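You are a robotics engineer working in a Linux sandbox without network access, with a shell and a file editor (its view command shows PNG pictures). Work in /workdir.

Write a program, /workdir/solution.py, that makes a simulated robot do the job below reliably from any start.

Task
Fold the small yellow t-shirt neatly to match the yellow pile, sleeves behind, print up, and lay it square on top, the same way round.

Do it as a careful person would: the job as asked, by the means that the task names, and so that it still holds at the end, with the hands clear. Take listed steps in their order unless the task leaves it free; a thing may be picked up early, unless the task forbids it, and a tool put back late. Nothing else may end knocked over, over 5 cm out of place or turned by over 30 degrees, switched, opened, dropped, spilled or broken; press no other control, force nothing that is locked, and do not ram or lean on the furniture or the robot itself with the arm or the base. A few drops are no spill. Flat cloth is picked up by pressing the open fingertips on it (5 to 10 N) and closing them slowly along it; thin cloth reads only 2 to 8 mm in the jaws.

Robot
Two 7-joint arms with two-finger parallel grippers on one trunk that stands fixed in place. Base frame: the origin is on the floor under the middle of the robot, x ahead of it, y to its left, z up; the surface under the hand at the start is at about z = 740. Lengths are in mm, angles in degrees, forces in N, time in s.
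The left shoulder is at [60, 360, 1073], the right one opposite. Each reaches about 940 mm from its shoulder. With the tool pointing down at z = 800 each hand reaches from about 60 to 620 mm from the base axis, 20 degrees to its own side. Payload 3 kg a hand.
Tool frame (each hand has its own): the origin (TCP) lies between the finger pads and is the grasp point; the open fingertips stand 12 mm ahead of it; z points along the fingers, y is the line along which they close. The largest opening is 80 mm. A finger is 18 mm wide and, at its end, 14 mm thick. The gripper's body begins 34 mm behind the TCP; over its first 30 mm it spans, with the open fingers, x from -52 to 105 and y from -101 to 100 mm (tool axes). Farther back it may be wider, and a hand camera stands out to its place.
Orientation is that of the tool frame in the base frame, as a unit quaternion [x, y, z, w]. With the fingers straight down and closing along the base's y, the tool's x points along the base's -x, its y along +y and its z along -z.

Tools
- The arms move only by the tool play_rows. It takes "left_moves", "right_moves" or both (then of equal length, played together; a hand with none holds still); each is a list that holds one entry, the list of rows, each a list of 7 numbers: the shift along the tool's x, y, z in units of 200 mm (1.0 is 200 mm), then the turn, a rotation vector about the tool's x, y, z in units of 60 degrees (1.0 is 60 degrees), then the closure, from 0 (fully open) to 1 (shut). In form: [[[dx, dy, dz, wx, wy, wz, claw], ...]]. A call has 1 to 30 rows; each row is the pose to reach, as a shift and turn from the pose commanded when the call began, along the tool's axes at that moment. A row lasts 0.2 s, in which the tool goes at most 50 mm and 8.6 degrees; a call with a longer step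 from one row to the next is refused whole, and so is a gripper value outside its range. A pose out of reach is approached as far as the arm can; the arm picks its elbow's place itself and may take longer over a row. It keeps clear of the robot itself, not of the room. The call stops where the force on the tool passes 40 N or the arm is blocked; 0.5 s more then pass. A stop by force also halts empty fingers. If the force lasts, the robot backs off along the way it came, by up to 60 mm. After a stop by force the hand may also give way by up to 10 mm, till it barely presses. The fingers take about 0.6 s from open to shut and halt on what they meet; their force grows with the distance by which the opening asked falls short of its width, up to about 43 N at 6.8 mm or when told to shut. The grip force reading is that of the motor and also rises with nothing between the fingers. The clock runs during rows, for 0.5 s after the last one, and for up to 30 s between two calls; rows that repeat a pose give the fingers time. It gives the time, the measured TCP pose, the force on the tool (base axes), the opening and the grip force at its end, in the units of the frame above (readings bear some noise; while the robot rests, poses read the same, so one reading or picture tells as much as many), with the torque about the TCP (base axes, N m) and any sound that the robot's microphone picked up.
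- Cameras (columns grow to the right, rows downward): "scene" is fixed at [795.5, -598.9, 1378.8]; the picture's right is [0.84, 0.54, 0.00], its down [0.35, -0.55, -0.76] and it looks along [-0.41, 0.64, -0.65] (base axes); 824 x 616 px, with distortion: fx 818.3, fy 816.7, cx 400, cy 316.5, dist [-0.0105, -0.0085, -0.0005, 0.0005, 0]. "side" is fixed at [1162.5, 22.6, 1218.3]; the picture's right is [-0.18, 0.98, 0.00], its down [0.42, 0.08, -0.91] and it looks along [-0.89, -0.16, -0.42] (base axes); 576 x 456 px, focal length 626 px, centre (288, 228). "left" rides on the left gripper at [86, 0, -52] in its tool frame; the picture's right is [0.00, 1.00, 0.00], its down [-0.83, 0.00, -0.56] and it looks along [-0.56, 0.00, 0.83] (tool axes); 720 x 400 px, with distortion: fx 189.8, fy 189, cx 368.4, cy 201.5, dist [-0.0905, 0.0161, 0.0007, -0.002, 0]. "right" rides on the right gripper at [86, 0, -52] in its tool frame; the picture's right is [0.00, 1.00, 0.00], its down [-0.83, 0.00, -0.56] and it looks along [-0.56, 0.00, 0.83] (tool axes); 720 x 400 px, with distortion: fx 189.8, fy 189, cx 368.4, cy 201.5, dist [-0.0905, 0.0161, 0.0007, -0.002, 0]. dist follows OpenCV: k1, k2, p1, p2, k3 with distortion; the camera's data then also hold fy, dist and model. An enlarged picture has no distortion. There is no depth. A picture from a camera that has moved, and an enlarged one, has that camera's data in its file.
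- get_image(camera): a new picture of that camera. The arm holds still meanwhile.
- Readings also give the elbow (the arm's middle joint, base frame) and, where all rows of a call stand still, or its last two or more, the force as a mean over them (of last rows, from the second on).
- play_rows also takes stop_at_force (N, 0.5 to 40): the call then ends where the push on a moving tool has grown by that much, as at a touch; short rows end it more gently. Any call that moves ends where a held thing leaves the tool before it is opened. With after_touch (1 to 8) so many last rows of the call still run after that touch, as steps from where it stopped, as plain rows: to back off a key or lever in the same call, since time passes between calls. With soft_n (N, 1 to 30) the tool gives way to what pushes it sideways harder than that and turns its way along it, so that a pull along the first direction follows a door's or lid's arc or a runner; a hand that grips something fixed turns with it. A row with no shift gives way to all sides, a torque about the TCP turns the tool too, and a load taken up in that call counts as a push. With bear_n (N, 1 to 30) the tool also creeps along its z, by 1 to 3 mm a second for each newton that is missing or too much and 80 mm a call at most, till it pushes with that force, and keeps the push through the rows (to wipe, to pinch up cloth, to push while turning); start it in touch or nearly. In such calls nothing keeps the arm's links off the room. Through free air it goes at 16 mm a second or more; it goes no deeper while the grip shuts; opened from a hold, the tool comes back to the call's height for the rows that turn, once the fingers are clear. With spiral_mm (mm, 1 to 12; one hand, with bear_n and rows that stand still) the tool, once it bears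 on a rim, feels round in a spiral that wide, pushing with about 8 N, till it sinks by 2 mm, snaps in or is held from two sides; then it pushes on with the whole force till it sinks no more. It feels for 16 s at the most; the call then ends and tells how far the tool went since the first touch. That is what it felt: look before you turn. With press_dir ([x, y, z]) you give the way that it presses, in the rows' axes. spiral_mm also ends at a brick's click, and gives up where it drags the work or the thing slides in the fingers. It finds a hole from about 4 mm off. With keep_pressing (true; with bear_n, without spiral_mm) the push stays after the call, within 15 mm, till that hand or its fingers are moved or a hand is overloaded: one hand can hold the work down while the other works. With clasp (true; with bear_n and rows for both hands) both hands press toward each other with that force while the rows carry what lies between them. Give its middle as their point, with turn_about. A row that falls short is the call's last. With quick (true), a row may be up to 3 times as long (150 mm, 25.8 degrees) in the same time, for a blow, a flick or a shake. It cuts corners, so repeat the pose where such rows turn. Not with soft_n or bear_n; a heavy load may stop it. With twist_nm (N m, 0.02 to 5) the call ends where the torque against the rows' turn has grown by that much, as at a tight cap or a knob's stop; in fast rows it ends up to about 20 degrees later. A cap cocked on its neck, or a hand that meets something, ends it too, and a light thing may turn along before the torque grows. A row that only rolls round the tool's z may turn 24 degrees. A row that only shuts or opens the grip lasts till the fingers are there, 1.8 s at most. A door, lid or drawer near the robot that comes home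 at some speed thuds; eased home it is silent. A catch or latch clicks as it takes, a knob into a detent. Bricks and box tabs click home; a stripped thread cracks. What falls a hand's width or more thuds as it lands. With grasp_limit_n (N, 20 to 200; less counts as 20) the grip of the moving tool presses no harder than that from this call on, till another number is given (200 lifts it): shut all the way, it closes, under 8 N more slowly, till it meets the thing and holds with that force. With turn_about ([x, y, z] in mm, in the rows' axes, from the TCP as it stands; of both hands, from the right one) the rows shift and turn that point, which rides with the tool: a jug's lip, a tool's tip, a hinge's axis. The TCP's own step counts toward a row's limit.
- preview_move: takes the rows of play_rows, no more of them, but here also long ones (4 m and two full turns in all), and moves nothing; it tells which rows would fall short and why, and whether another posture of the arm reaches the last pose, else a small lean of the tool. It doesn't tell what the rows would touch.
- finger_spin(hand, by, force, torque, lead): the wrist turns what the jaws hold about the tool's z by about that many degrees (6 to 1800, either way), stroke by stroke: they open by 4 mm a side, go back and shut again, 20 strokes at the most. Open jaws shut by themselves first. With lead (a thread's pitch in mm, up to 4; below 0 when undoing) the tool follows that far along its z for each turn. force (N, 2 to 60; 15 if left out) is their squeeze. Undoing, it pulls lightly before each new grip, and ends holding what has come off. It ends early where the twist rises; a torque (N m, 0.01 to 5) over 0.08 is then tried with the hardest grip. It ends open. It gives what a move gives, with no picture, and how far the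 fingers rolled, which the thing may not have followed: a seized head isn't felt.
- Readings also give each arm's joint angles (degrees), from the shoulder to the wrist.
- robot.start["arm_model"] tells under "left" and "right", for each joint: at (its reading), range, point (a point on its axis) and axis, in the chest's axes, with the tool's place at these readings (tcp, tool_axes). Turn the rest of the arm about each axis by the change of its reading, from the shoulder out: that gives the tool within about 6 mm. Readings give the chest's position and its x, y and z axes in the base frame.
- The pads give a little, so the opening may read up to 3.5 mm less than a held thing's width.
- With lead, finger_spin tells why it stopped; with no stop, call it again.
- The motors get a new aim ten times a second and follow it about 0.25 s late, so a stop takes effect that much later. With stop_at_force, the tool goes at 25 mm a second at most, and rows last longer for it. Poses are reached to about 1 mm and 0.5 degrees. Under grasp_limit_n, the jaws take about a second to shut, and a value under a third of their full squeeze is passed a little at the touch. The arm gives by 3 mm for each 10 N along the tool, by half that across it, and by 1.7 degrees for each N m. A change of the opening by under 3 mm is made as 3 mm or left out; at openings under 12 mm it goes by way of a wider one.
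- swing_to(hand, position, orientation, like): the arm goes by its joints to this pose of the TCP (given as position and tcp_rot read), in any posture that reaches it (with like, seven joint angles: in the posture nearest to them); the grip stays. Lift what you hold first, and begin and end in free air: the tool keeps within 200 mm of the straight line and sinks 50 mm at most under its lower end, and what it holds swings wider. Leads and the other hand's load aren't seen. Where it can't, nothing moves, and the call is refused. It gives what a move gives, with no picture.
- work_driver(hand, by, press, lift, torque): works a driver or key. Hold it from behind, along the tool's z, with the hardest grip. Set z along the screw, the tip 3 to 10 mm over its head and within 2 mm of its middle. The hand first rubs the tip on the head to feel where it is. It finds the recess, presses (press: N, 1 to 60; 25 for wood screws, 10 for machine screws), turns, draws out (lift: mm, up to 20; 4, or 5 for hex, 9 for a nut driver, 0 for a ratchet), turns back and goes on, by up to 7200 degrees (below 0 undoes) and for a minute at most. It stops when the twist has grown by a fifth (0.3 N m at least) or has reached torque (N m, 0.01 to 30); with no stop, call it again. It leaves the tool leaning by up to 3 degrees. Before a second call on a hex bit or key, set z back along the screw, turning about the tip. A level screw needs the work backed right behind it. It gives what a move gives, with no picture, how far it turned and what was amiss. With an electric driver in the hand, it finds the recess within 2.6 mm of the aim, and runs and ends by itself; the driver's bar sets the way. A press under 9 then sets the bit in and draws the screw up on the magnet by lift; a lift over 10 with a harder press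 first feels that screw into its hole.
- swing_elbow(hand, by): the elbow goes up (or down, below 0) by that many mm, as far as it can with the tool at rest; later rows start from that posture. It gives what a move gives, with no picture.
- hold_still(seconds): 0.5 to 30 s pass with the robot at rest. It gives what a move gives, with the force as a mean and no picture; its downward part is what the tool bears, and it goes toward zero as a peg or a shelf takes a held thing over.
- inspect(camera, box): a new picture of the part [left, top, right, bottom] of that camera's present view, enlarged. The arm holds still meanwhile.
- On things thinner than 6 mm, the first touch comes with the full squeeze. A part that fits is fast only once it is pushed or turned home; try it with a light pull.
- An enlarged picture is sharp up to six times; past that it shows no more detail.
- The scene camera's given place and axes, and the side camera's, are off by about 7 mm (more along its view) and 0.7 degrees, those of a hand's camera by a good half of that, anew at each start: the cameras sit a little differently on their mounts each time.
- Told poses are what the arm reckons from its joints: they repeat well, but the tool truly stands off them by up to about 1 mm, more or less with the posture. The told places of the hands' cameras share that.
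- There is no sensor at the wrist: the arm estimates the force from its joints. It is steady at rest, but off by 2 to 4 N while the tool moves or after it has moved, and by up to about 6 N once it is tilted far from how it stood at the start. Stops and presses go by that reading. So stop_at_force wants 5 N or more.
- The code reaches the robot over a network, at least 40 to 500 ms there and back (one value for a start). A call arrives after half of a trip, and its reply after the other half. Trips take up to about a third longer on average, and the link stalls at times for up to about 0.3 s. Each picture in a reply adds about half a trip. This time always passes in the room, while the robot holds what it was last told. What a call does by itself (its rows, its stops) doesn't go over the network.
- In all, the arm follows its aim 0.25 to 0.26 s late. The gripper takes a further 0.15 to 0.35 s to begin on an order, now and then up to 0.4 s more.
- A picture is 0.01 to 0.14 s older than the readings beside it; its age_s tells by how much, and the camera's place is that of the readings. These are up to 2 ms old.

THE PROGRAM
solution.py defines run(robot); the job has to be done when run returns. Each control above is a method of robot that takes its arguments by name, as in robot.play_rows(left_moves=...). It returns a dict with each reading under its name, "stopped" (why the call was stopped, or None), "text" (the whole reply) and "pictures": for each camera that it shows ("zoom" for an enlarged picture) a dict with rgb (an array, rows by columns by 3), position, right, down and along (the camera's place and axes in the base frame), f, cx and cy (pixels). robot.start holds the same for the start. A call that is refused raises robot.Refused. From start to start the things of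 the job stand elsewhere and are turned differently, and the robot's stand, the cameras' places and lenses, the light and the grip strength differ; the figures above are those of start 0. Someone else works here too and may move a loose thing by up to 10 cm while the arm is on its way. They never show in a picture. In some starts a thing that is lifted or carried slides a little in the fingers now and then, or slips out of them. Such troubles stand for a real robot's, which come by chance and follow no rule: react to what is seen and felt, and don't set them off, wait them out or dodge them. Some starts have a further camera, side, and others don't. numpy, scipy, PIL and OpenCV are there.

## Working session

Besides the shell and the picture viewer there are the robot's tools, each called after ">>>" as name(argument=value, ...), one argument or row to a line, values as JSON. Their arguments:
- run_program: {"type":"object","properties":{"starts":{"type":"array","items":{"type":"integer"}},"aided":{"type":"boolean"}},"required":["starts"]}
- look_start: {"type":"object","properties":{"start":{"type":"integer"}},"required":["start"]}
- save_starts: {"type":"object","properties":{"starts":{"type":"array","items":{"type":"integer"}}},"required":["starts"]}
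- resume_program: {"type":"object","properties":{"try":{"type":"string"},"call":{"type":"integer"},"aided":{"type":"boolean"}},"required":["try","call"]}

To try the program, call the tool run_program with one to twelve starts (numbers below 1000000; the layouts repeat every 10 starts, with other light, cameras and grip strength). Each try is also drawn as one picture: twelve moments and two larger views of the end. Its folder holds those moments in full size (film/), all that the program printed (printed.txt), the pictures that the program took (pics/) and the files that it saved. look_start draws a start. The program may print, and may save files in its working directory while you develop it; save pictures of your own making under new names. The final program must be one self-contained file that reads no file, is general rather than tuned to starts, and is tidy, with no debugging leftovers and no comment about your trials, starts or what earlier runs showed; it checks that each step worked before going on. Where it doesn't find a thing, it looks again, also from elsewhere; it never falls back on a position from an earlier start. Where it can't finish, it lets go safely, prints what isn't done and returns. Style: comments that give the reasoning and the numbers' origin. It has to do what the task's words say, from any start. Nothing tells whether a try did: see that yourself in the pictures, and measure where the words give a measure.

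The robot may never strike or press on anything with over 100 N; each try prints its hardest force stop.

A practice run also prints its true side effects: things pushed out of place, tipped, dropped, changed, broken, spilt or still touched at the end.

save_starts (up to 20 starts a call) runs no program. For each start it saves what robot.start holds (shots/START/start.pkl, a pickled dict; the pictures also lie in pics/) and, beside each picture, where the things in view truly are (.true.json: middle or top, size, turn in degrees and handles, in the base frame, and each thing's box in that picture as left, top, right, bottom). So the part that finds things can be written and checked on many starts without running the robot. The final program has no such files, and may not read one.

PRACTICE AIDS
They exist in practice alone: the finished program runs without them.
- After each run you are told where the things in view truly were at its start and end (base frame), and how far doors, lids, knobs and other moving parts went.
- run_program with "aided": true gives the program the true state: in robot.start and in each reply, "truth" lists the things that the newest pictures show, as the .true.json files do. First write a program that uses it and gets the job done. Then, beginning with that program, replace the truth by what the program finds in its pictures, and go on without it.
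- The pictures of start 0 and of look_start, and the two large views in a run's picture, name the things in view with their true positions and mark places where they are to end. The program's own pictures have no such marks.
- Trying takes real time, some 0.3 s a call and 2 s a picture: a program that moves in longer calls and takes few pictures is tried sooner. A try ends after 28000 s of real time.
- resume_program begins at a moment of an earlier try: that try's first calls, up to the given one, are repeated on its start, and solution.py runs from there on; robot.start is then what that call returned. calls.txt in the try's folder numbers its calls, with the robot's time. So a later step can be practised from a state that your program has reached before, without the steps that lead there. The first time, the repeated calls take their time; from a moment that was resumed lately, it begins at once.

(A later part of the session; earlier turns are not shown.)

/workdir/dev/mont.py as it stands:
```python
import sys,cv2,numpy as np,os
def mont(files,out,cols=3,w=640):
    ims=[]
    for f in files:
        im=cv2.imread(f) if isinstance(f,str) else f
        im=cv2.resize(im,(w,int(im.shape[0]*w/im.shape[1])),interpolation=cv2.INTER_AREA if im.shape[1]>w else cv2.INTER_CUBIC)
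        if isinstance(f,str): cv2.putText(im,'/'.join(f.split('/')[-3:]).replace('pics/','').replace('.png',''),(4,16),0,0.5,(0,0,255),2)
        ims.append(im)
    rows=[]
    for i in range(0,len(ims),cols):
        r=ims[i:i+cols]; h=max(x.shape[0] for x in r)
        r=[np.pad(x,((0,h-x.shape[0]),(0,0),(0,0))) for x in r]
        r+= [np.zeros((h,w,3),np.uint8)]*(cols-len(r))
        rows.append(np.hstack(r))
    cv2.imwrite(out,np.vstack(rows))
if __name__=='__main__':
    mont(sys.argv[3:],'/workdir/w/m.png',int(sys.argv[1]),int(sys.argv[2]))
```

View /workdir/w/m1.png

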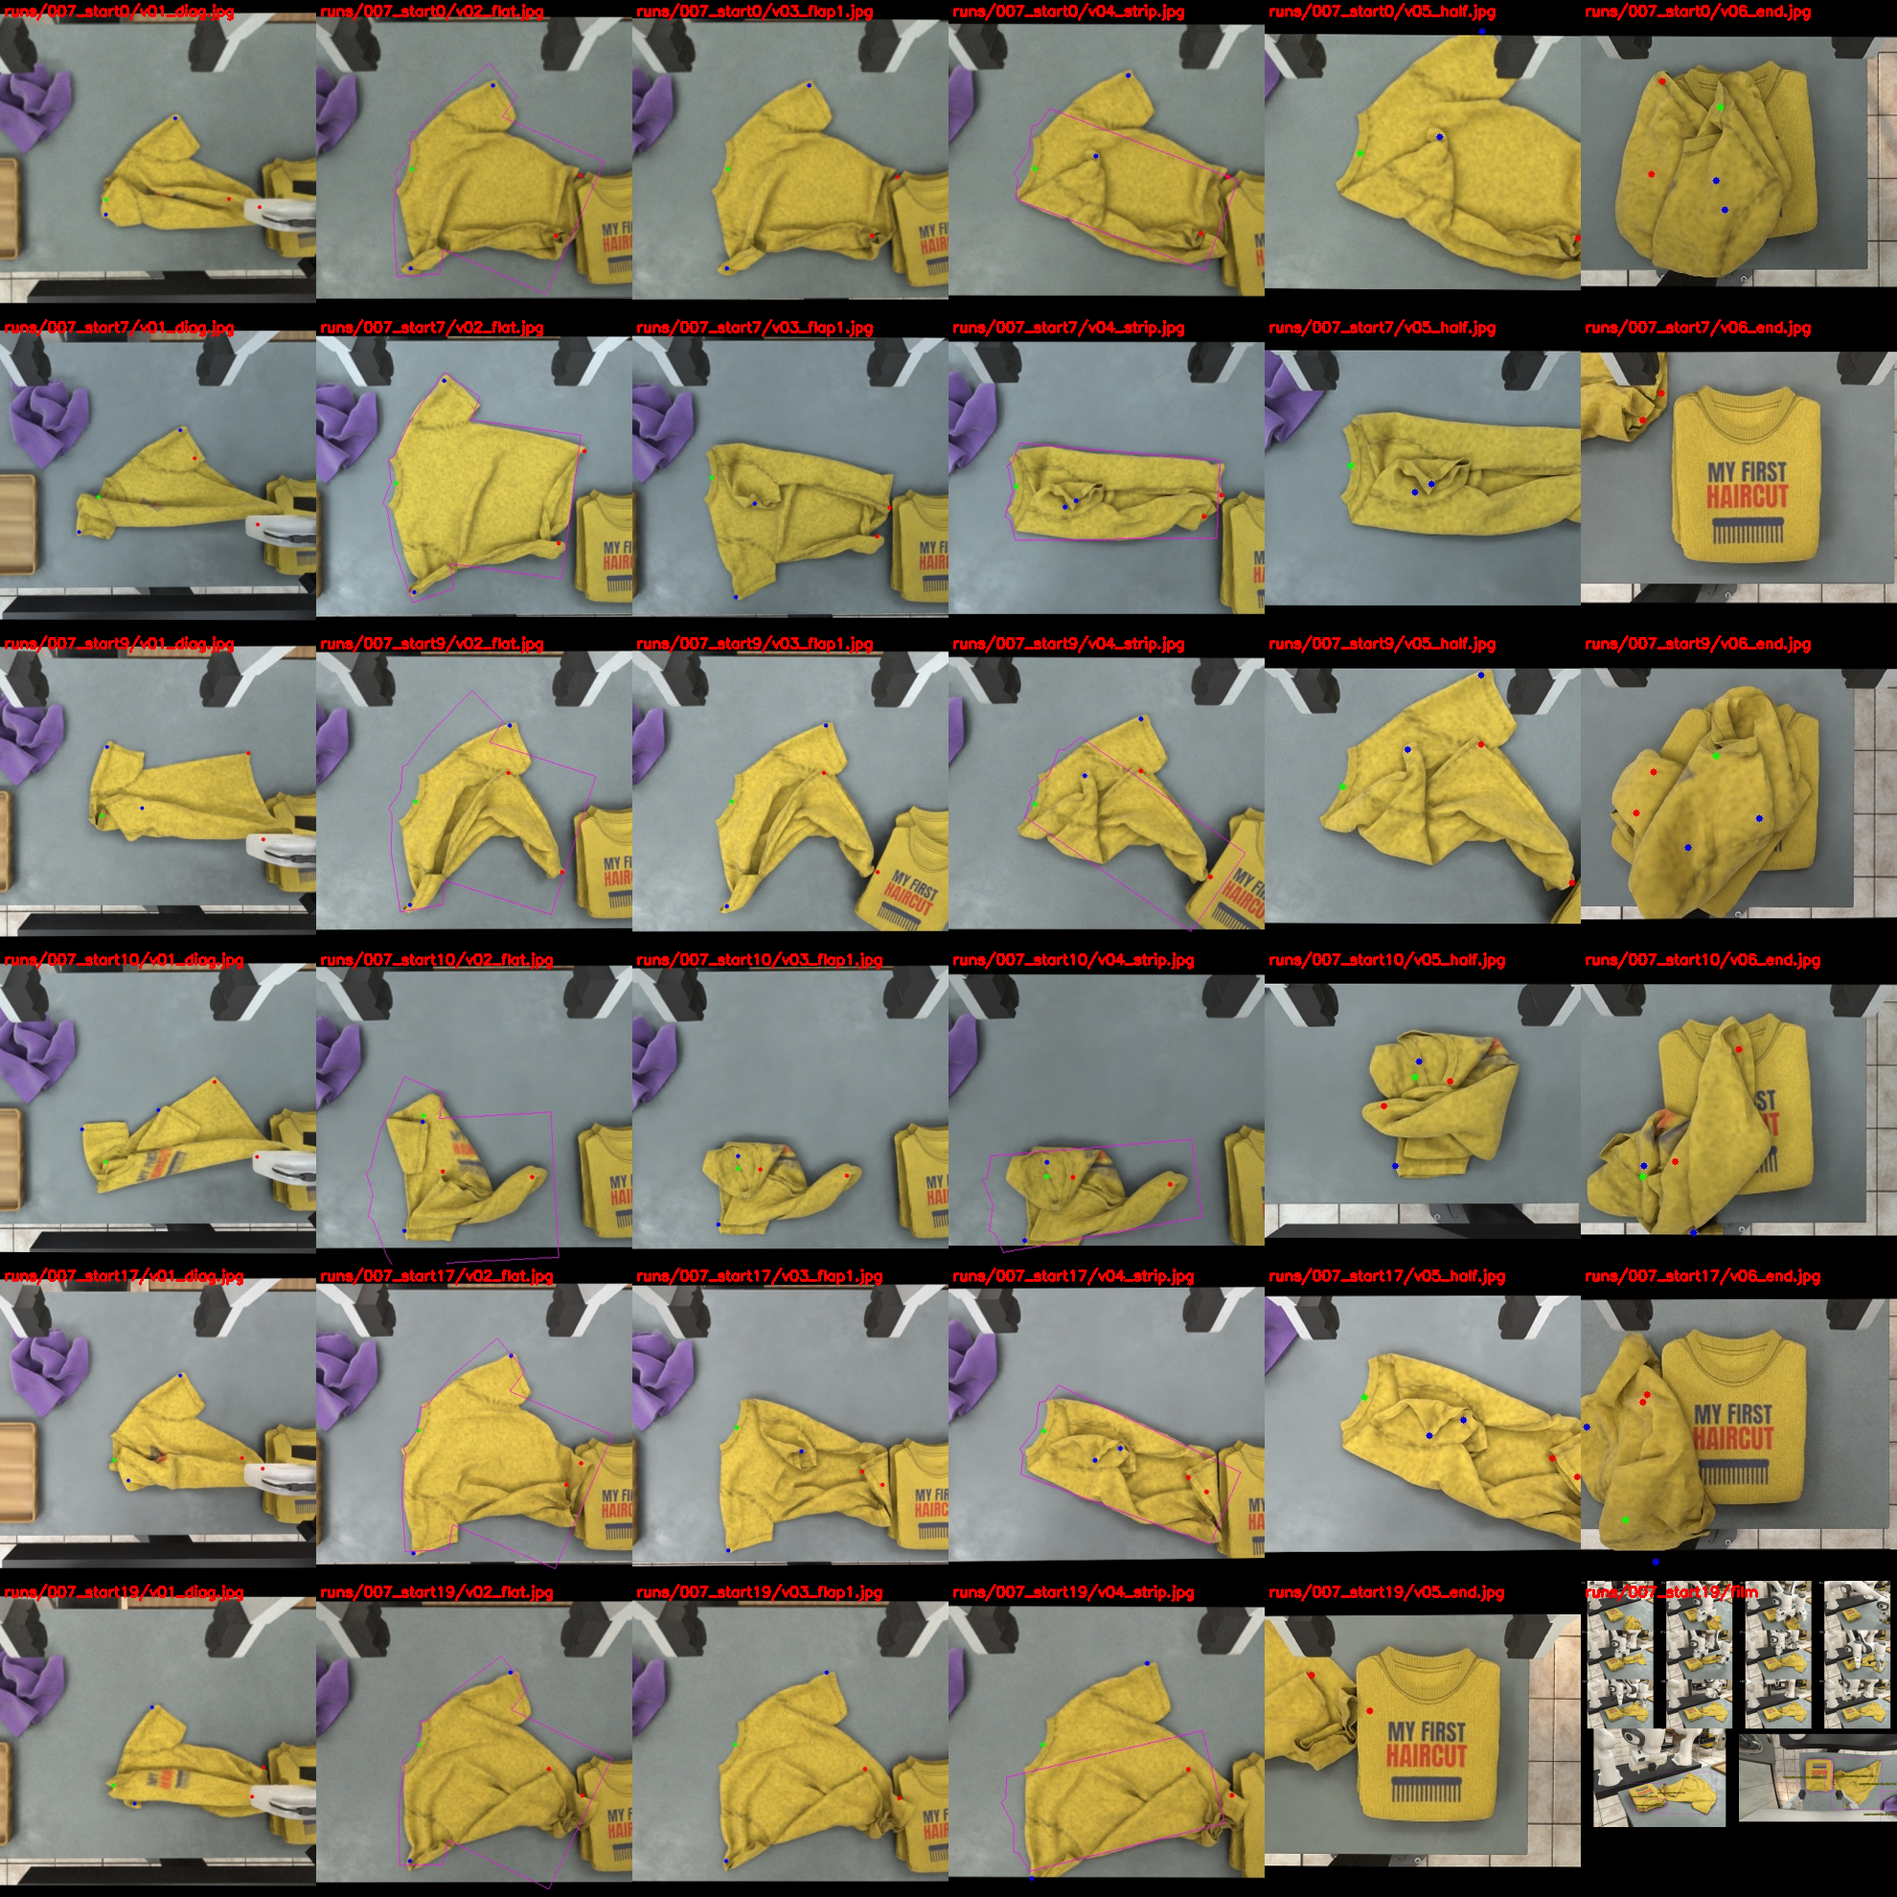

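View /workdir/w/m2.png

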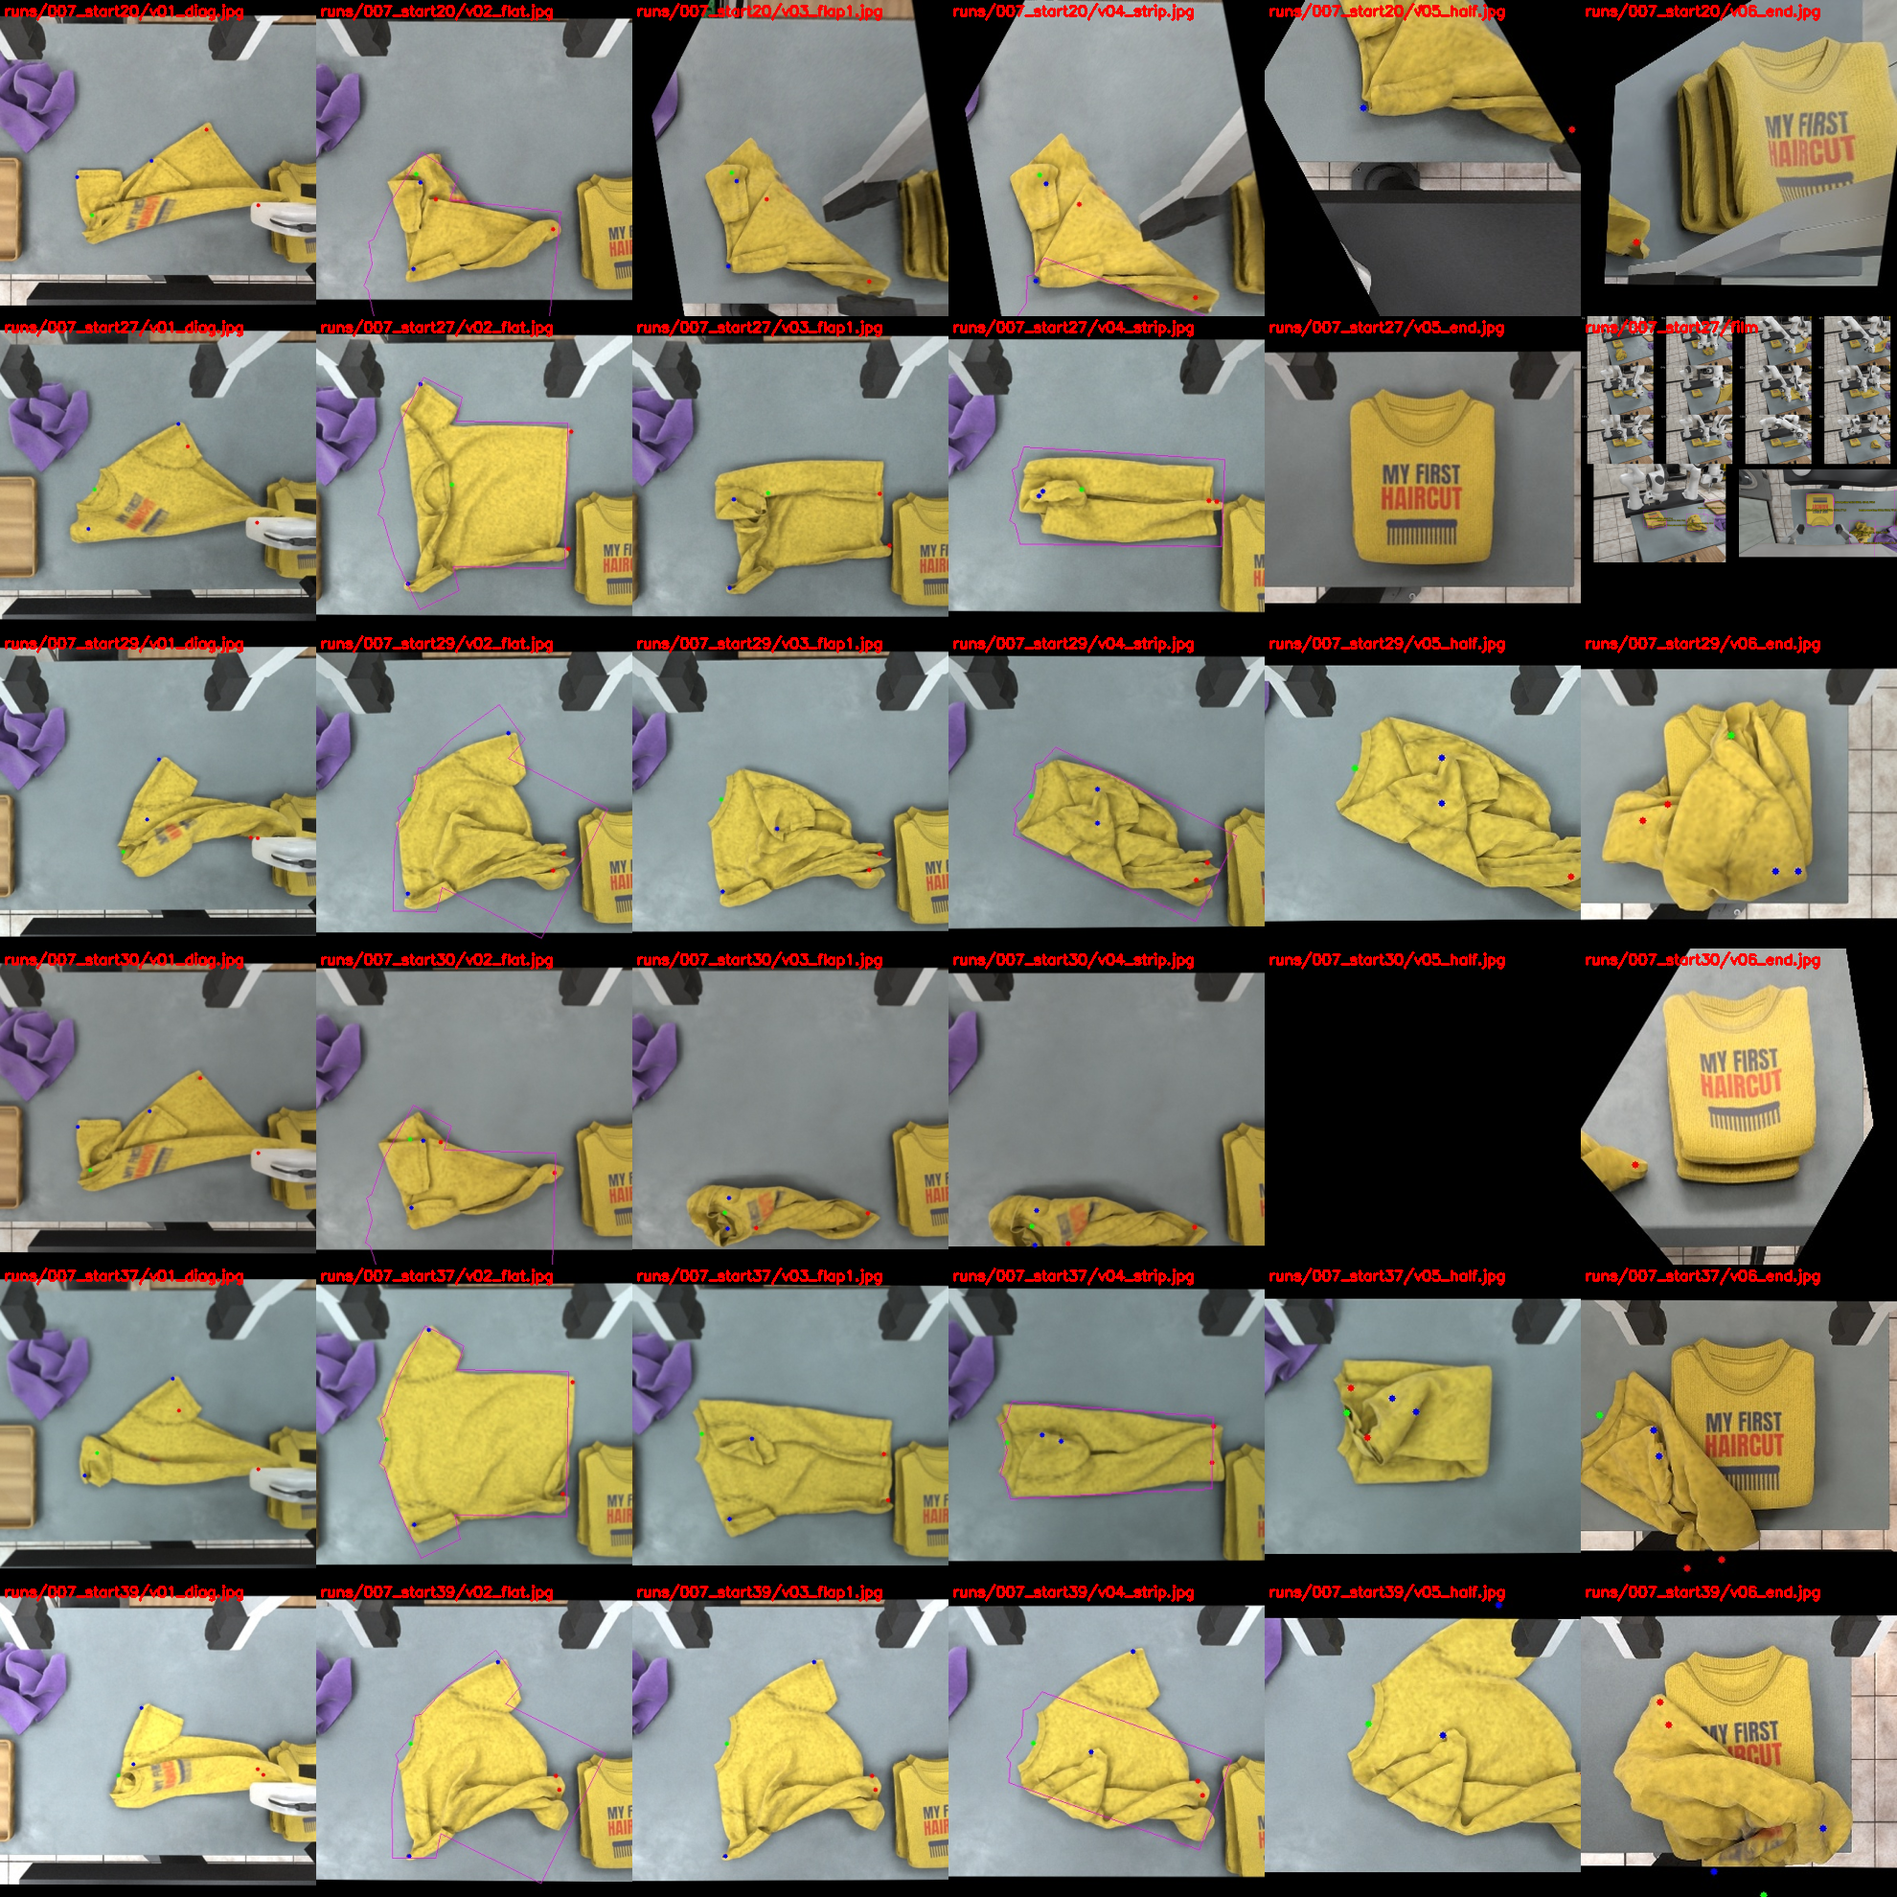

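```bash
cd /workdir; python3 dev/mont.py 4 490 $(for s in 0 7 9 10 17 19 20 27 29 30 37 39; do ls runs/007_start$s/pics/*zoom.png | head -2; done); head -30 runs/007_start39/log.txt | cut -c1-220
```

```text
39 two 25 T2
t=9.2 (+9.2, 17 rows) real 72  R [ 644.3 -106.9 1069.1] w7.9 F[ 0.   1.5 -1.4] L [ 560.8  395.9 1069.7] w79.9 F[-1.   0.7 -0.1]
t=13.0 (+3.8, 16 rows) real 41  R [ 620.3 -154.4  830.1] w7.9 F[0.5 0.1 0.1] L [ 599.5  196.  1069.6] w79.9 F[-2.   0.3  0.1]
   truth [[608.0, -2.0, 743.0], [639.0, -21.0, 774.0], [640.0, -46.0, 741.0], [546.0, 0.0, 741.0]] [658.0, 32.0, 758.0] open 0.24 top 843.0
t=17.4 (+4.4, 18 rows) real 43  L [625.7  20.5 756.2] w64.0 F[-2.6  0.3  7.6]
t=21.1 (+3.7, 7 rows) real 43  L [625.   20.8 767.3] w7.6 F[-0.6  1.5  0. ]
t=29.2 (+8.1, 30 rows) real 87  R [ 525.  -411.  1069.9] w79.9 F[0.2 0.8 0.5] L [ 600.3  -11.  1194.7] w6.9 F[-0.7  0.3 -2.1]
t=32.3 (+3.1, 9 rows) real 33  R [ 600.4 -125.8 1070.2] w79.9 F[1.  0.3 0.4] L [600.8 304.5 940.6] w6.9 F[-0.3  1.  -1.3]
   truth [[587.0, 130.0, 742.0], [609.0, 90.0, 743.0], [597.0, 251.0, 757.0], [608.0, 279.0, 871.0]] [591.0, 306.0, 932.0] open 0.22 top 962.0
t=37.0 (+4.7, 20 rows) real 43  R [683.1 104.  757.6] w64.0 F[-1.   0.4  7.9]
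t=46.4 (+9.4, 7 rows) real 71  R [682.6 105.  767.6] w8.2 F[ 0.1 -0.2 -1.9]
t=54.6 (+8.2, 30 rows) real 92  L [420.4 395.8 889.6] w79.9 F[-1.1  0.7 -0.9] R [380.5 -54.  800.1] w6.6 F[ 1.1  0.1 -0.8]
t=56.6 (+2.0, 7 rows) real 19  L [ 540.1  236.  1099.6] w79.9 F[-1.7  0.5  0.7] R [399.9 -83.8 814.6] w6.6 F[-0.7  1.9 -2. ]
   truth [[429.0, -82.0, 753.0], [415.0, -96.0, 743.0], [575.0, 197.0, 752.0], [440.0, 216.0, 741.0]] [414.0, 253.0, 758.0] open 0.37 top 832.0
t=59.5 (+2.9, 11 rows) real 23  L [561.8 173.5 754.5] w60.4 F[-1.3  0.7  5.8]
t=68.1 (+8.6, 7 rows) real 88  L [561.7 173.  767.9] w4.6 F[-0.7  0.8  0.4]
t=72.5 (+4.4, 18 rows) real 46  L [ 830.6  237.3 1229.6] w4.6 F[ 1.2  1.1 -0.3] R [ 830.2  -56.3 1135.3] w6.3 F[ 0.   0.  -0.2]
t=81.2 (+8.7, 27 rows) real 67  L [287.1 237.3 849.4] w55.4 F[-0.7  0.9 -0.9] R [365.4 -56.2 849.4] w56.4 F[ 0.8  1.6 -0.4]
t=84.1 (+2.9, 11 rows) real 4  L [ 556.6  116.  1086.6] w77.5 F[-0.9 -0.4 -0.2] R [ 450.4 -274.5 1070.3] w56.4 F[ 0.8  1.  -0.2]
   truth [[422.0, -66.0, 758.0], [451.0, -58.0, 758.0], [279.0, 256.0, 756.0], [696.0, 66.0, 750.0]] [520.0, 254.0, 742.0] open 0.59 top 789.0
fit [ 533.4  253.4 -116.4] mean 38.80485643610971
flap {'left': (array([140.4, 195.7]), array([140.4, -11.7])), 'right': (array([374., 146.]), array([370.,  35.]))}
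  SHORT left [646.3  40.6 752.8] ["left joints allow a turn about the tool's z of: [330.0, -60.0]", "right joints allow a turn about the tool's z of: [80.0, -210.0]", 'stops so far: 1, the hardest at 40 N', 'stopped in r
  SHORT right [ 497.8 -146.5  752.8] ["left joints allow a turn about the tool's z of: [330.0, -60.0]", "right joints allow a turn about the tool's z of: [80.0, -210.0]", 'stops so far: 1, the hardest at 40 N', 'stopped 
t=87.8 (+3.7, 14 rows) real 4 stopped in row 12 (right hand): the force on the tool passed its limit at 40 N (the readings are from after the stop); the commanded pose is now the measured one L [647.3  41.2 791.3] w42.2 
  SHORT left [646.3  40.6 767.8] ["left joints allow a turn about the tool's z of: [330.0, -60.0]", "right joints allow a turn about the tool's z of: [80.0, -210.0]", 'stops so far: 2, the hardest at 40 N', 'stopped in r
  SHORT right [ 497.8 -146.5  767.8] ["left joints allow a turn about the tool's z of: [330.0, -60.0]", "right joints allow a turn about the tool's z of: [80.0, -210.0]", 'stops so far: 2, the hardest at 40 N', 'stopped 
t=88.6 (+0.8, 7 rows) real 2 stopped in row 1 (right hand): the force on the tool passed its limit at 40 N (the readings are from after the stop); the commanded pose is now the measured one L [647.1  41.4 788.5] w42.2 F[
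  SHORT left [433.6 146.2 850. ] ["left joints allow a turn about the tool's z of: [330.0, -60.0]", "right joints allow a turn about the tool's z of: [90.0, -210.0]", 'stops so far: 3, the hardest at 40 N', 'stopped in r
  SHORT right [373.3 -80.2 850. ] ["left joints allow a turn about the tool's z of: [330.0, -60.0]", "right joints allow a turn about the tool's z of: [90.0, -210.0]", 'stops so far: 3, the hardest at 40 N', 'stopped in 
```

View /workdir/w/m.png

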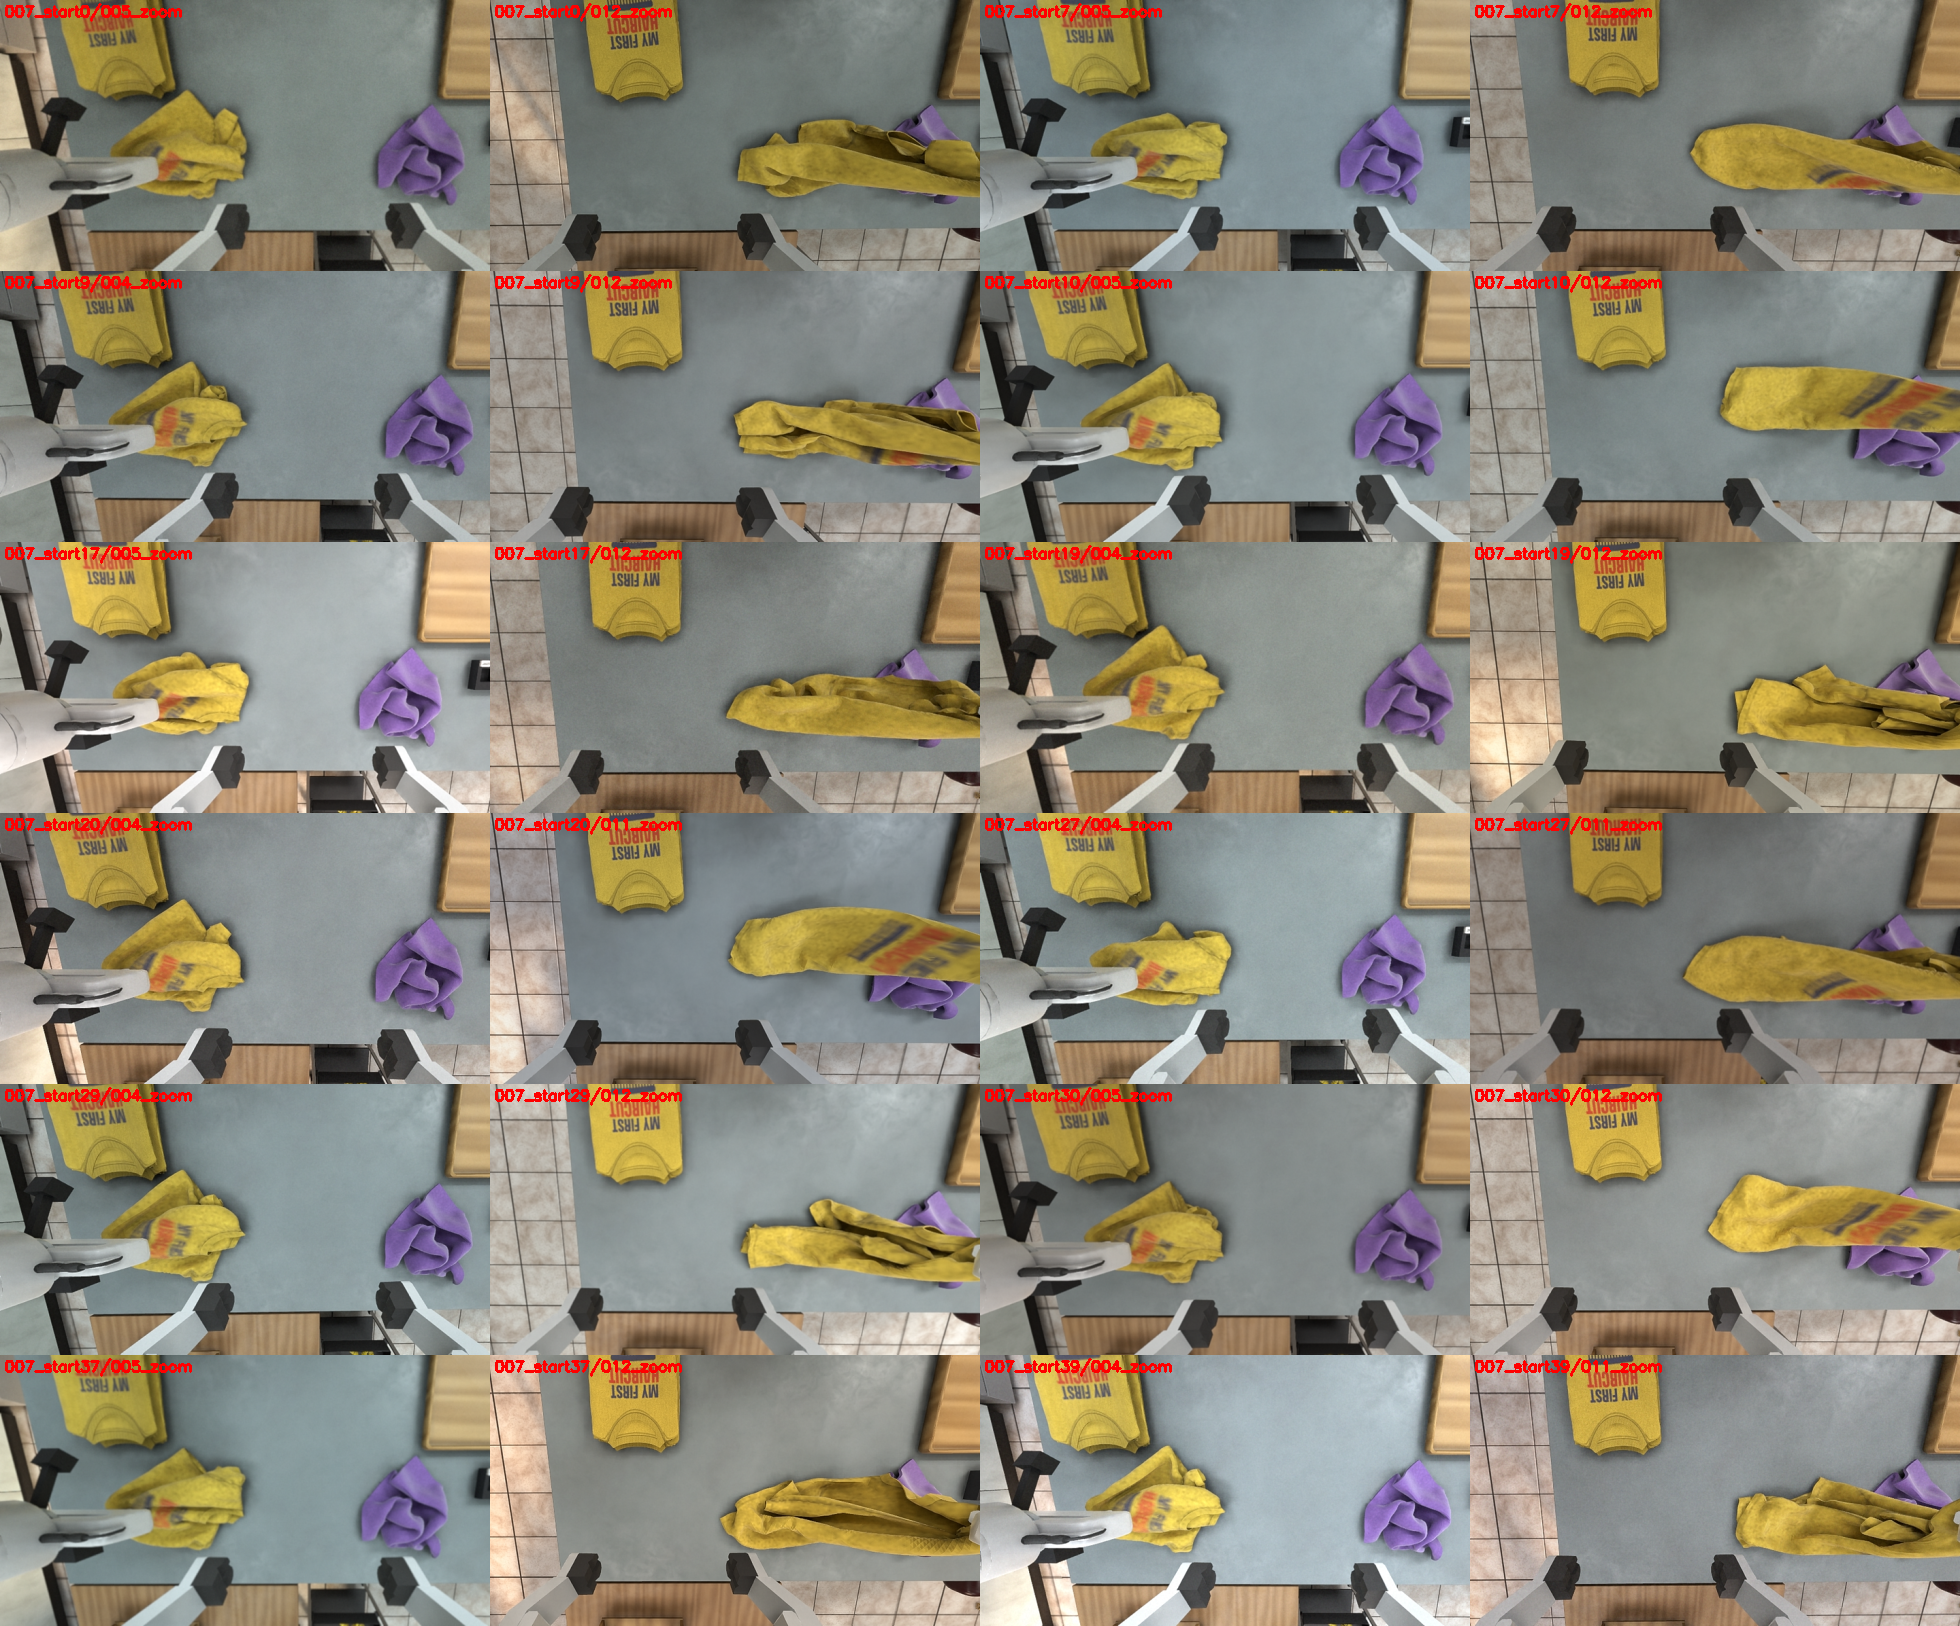

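```bash
cd /workdir; ls runs/007_start37/pics runs/007_start37/film; python3 dev/mont.py 2 900 $(ls runs/007_start37/pics/*zoom.png | tail -5 | head -4) $(ls runs/007_start37/pics/0[2-9]*scene.png); sed -n 16,70p runs/007_start37/log.txt | cut -c1-200
```

```text
runs/007_start37/film:
00_0s.png
01_15s.png
02_32s.png
03_53s.png
04_68s.png
05_79s.png
06_88s.png
07_107s.png
08_125s.png
09_144s.png
10_166s.png
11_177s.png

runs/007_start37/pics:
000_left.json
000_left.png
000_right.json
000_right.png
000_scene.json
000_scene.png
000_side.json
000_side.png
005_zoom.json
005_zoom.png
012_zoom.json
012_zoom.png
019_zoom.json
019_zoom.png
025_scene.json
025_scene.png
029_zoom.json
029_zoom.png
037_zoom.json
037_zoom.png
045_zoom.json
045_zoom.png
054_zoom.json
054_zoom.png
059_scene.json
059_scene.png
060_side.json
060_side.png
063_zoom.json
063_zoom.png
t=62.2 (+4.0, 7 rows) real 31  L [585.6  71.5 768. ] w4.4 F[0.3 0.7 0. ]
t=67.5 (+5.3, 21 rows) real 48  L [ 829.9  197.  1229.8] w4.3 F[-0.1  1.5 -0.9] R [ 830.   -96.9 1135.6] w3.2 F[ 1.2  1.1 -0.5]
t=78.6 (+11.1, 27 rows) real 74  L [285.4 196.9 849.7] w55.6 F[0.8 0.7 1.6] R [366.8 -97.2 849.7] w55.5 F[-0.6 -0.1 -0.9]
t=82.6 (+4.0, 11 rows) real 5  L [ 555.8   75.1 1086.2] w79.7 F[0.9 1.6 1.2] R [ 449.8 -314.3 1069.3] w55.5 F[-1.5  0.5 -0.3]
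   truth [[618.0, -136.0, 742.0], [378.0, -114.0, 748.0], [312.0, 205.0, 755.0], [730.0, 173.0, 749.0]] [495.0, 265.0, 742.0] open 0.85 top 774.0
fit [491.3 265.4 -91. ] mean 9.21784247269831
flap {'left': (array([124.2, 203.2]), array([124.2, -19.2])), 'right': (array([381.1, 129.6]), array([377.1, -10. ]))}
t=87.6 (+5.0, 17 rows) real 9  L [692.8 137.7 755.3] w41.7 F[0.8 0.5 4.2] R [ 614.7 -117.2  754.2] w41.6 F[-1.7 -0.1  1.9]
t=100.9 (+13.3, 7 rows) real 88  L [692.1 137.5 767.5] w4.3 F[0.9 1.2 1.1] R [ 614.5 -117.3  767.5] w3.8 F[-1.2  0.5 -2.1]
t=107.4 (+6.5, 21 rows) real 42  L [440.5 141.2 850. ] w40.3 F[0.5 0.8 0.5] R [ 445.2 -111.   849.6] w39.8 F[ 0.3  0.  -0.6]
t=110.8 (+3.4, 12 rows) real 4  L [ 555.7   74.1 1086.3] w80.0 F[1.  1.3 2. ] R [ 450.5 -314.7 1070. ] w39.8 F[-0.7 -0.5 -2.3]
   truth [[463.0, -125.0, 761.0], [364.0, -134.0, 745.0], [324.0, 207.0, 755.0], [497.0, 158.0, 766.0]] [507.0, 266.0, 742.0] open 0.6 top 772.0
flap {'left': (array([ 119.9, -175. ]), array([119.9,  -9. ])), 'right': (array([ 364.9, -128.2]), array([360.9,  10. ]))}
t=116.5 (+5.7, 17 rows) real 10  L [314.7 147.9 756. ] w41.9 F[-1.6  2.2 11.6] R [357.7 -96.7 754.2] w42.8 F[-1.8 -0.8  2.6]
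t=124.9 (+8.4, 7 rows) real 65  L [314.7 147.7 767.3] w4.5 F[ 0.5  0.6 -0.1] R [357.3 -97.4 767.1] w3.0 F[-1.1  0.6 -1. ]
t=129.8 (+4.9, 18 rows) real 38  L [510.2 144.4 849.5] w39.6 F[0.5 0.4 1.7] R [525.3 -96.6 849.5] w40.0 F[-2.4  0.4 -2. ]
t=133.3 (+3.5, 12 rows) real 3  L [ 556.5   73.7 1056.6] w79.6 F[0.8 1.  1.1] R [ 450.2 -315.6 1069.8] w40.0 F[-1.4  0.2 -0.6]
   truth [[455.0, -125.0, 758.0], [524.0, -127.0, 767.0], [507.0, 198.0, 759.0], [495.0, 162.0, 750.0]] [492.0, 265.0, 742.0] open 0.39 top 787.0
fit [478.3 264.6 -90.7] mean 7.977603236974311
t=136.4 (+3.1, 8 rows) real 2  L [ 450.1  413.9 1069.8] w79.6 F[-0.2  0.1  1. ]
t=140.1 (+3.7, 12 rows) real 10  R [ 474.5 -109.7  762.5] w48.1 F[-5.6 -4.2 19.9]
t=143.9 (+3.8, 7 rows) real 24  R [ 475.3 -109.6  768.5] w4.5 F[-1.9  0.  -1.2]
t=151.2 (+7.3, 30 rows) real 45  R [471.7  99.3 917.6] w40.6 F[ 0.3  0.8 -1.1]
t=155.3 (+4.1, 16 rows) real 3  R [ 450.2 -315.  1070.5] w40.6 F[-1.3 -0.3 -2. ]
t=158.3 (+3.0, 7 rows) real 4  L [502.7 154.4 956.1] w79.6 F[1.1 0.8 1.4]
   truth [[457.0, 236.0, 774.0], [528.0, 260.0, 770.0], [514.0, 200.0, 748.0], [494.0, 166.0, 748.0]] [493.0, 266.0, 742.0] open 0.22 top 817.0
t=161.6 (+3.3, 9 rows) real 12  L [479.3 245.  764.3] w63.3 F[-3.   2.9 24.3]
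t=166.2 (+4.6, 7 rows) real 35  L [478.6 243.9 770.6] w3.4 F[-0.1  0.7  0.7]
  SHORT left [ 235.  -233.6 1030. ] ['left hand out of reach, approached as far as the arm can: row 20 (row 20: the arm would meet the other arm; short by 11.0 mm and 2.0 degrees)', "left joints allow
t=171.0 (+4.8, 24 rows) real 30  L [ 241.3 -224.6 1028.2] w3.2 F[1.1 2.  0.4] R [ 400.2 -514.9 1070.2] w40.6 F[-1.3 -1.9  0.2]
  SHORT left [ 470.  -237.7  890. ] ['left hand out of reach, approached as far as the arm can: row 1 (row 1: the arm would meet the other arm; short by 15.0 mm and 2.0 degrees)', "left joints allow a
t=173.1 (+2.1, 21 rows) real 6  L [ 240.2 -226.3 1023.7] w3.2 F[0.6 0.6 0.2]
t=176.6 (+3.5, 12 rows) real 19  R [ 401.5 -235.5  955.9] w79.6 F[-1.9 -0.8 -4.7] L [ 451.   264.8 1072.6] w48.1 F[0.  1.3 0.5]
   truth [[186.0, -211.0, 652.0], [174.0, -163.0, 610.0], [366.0, -117.0, 754.0], [329.0, -124.0, 755.0]] [387.0, -42.0, 742.0] open 0.27 top 816.0
```

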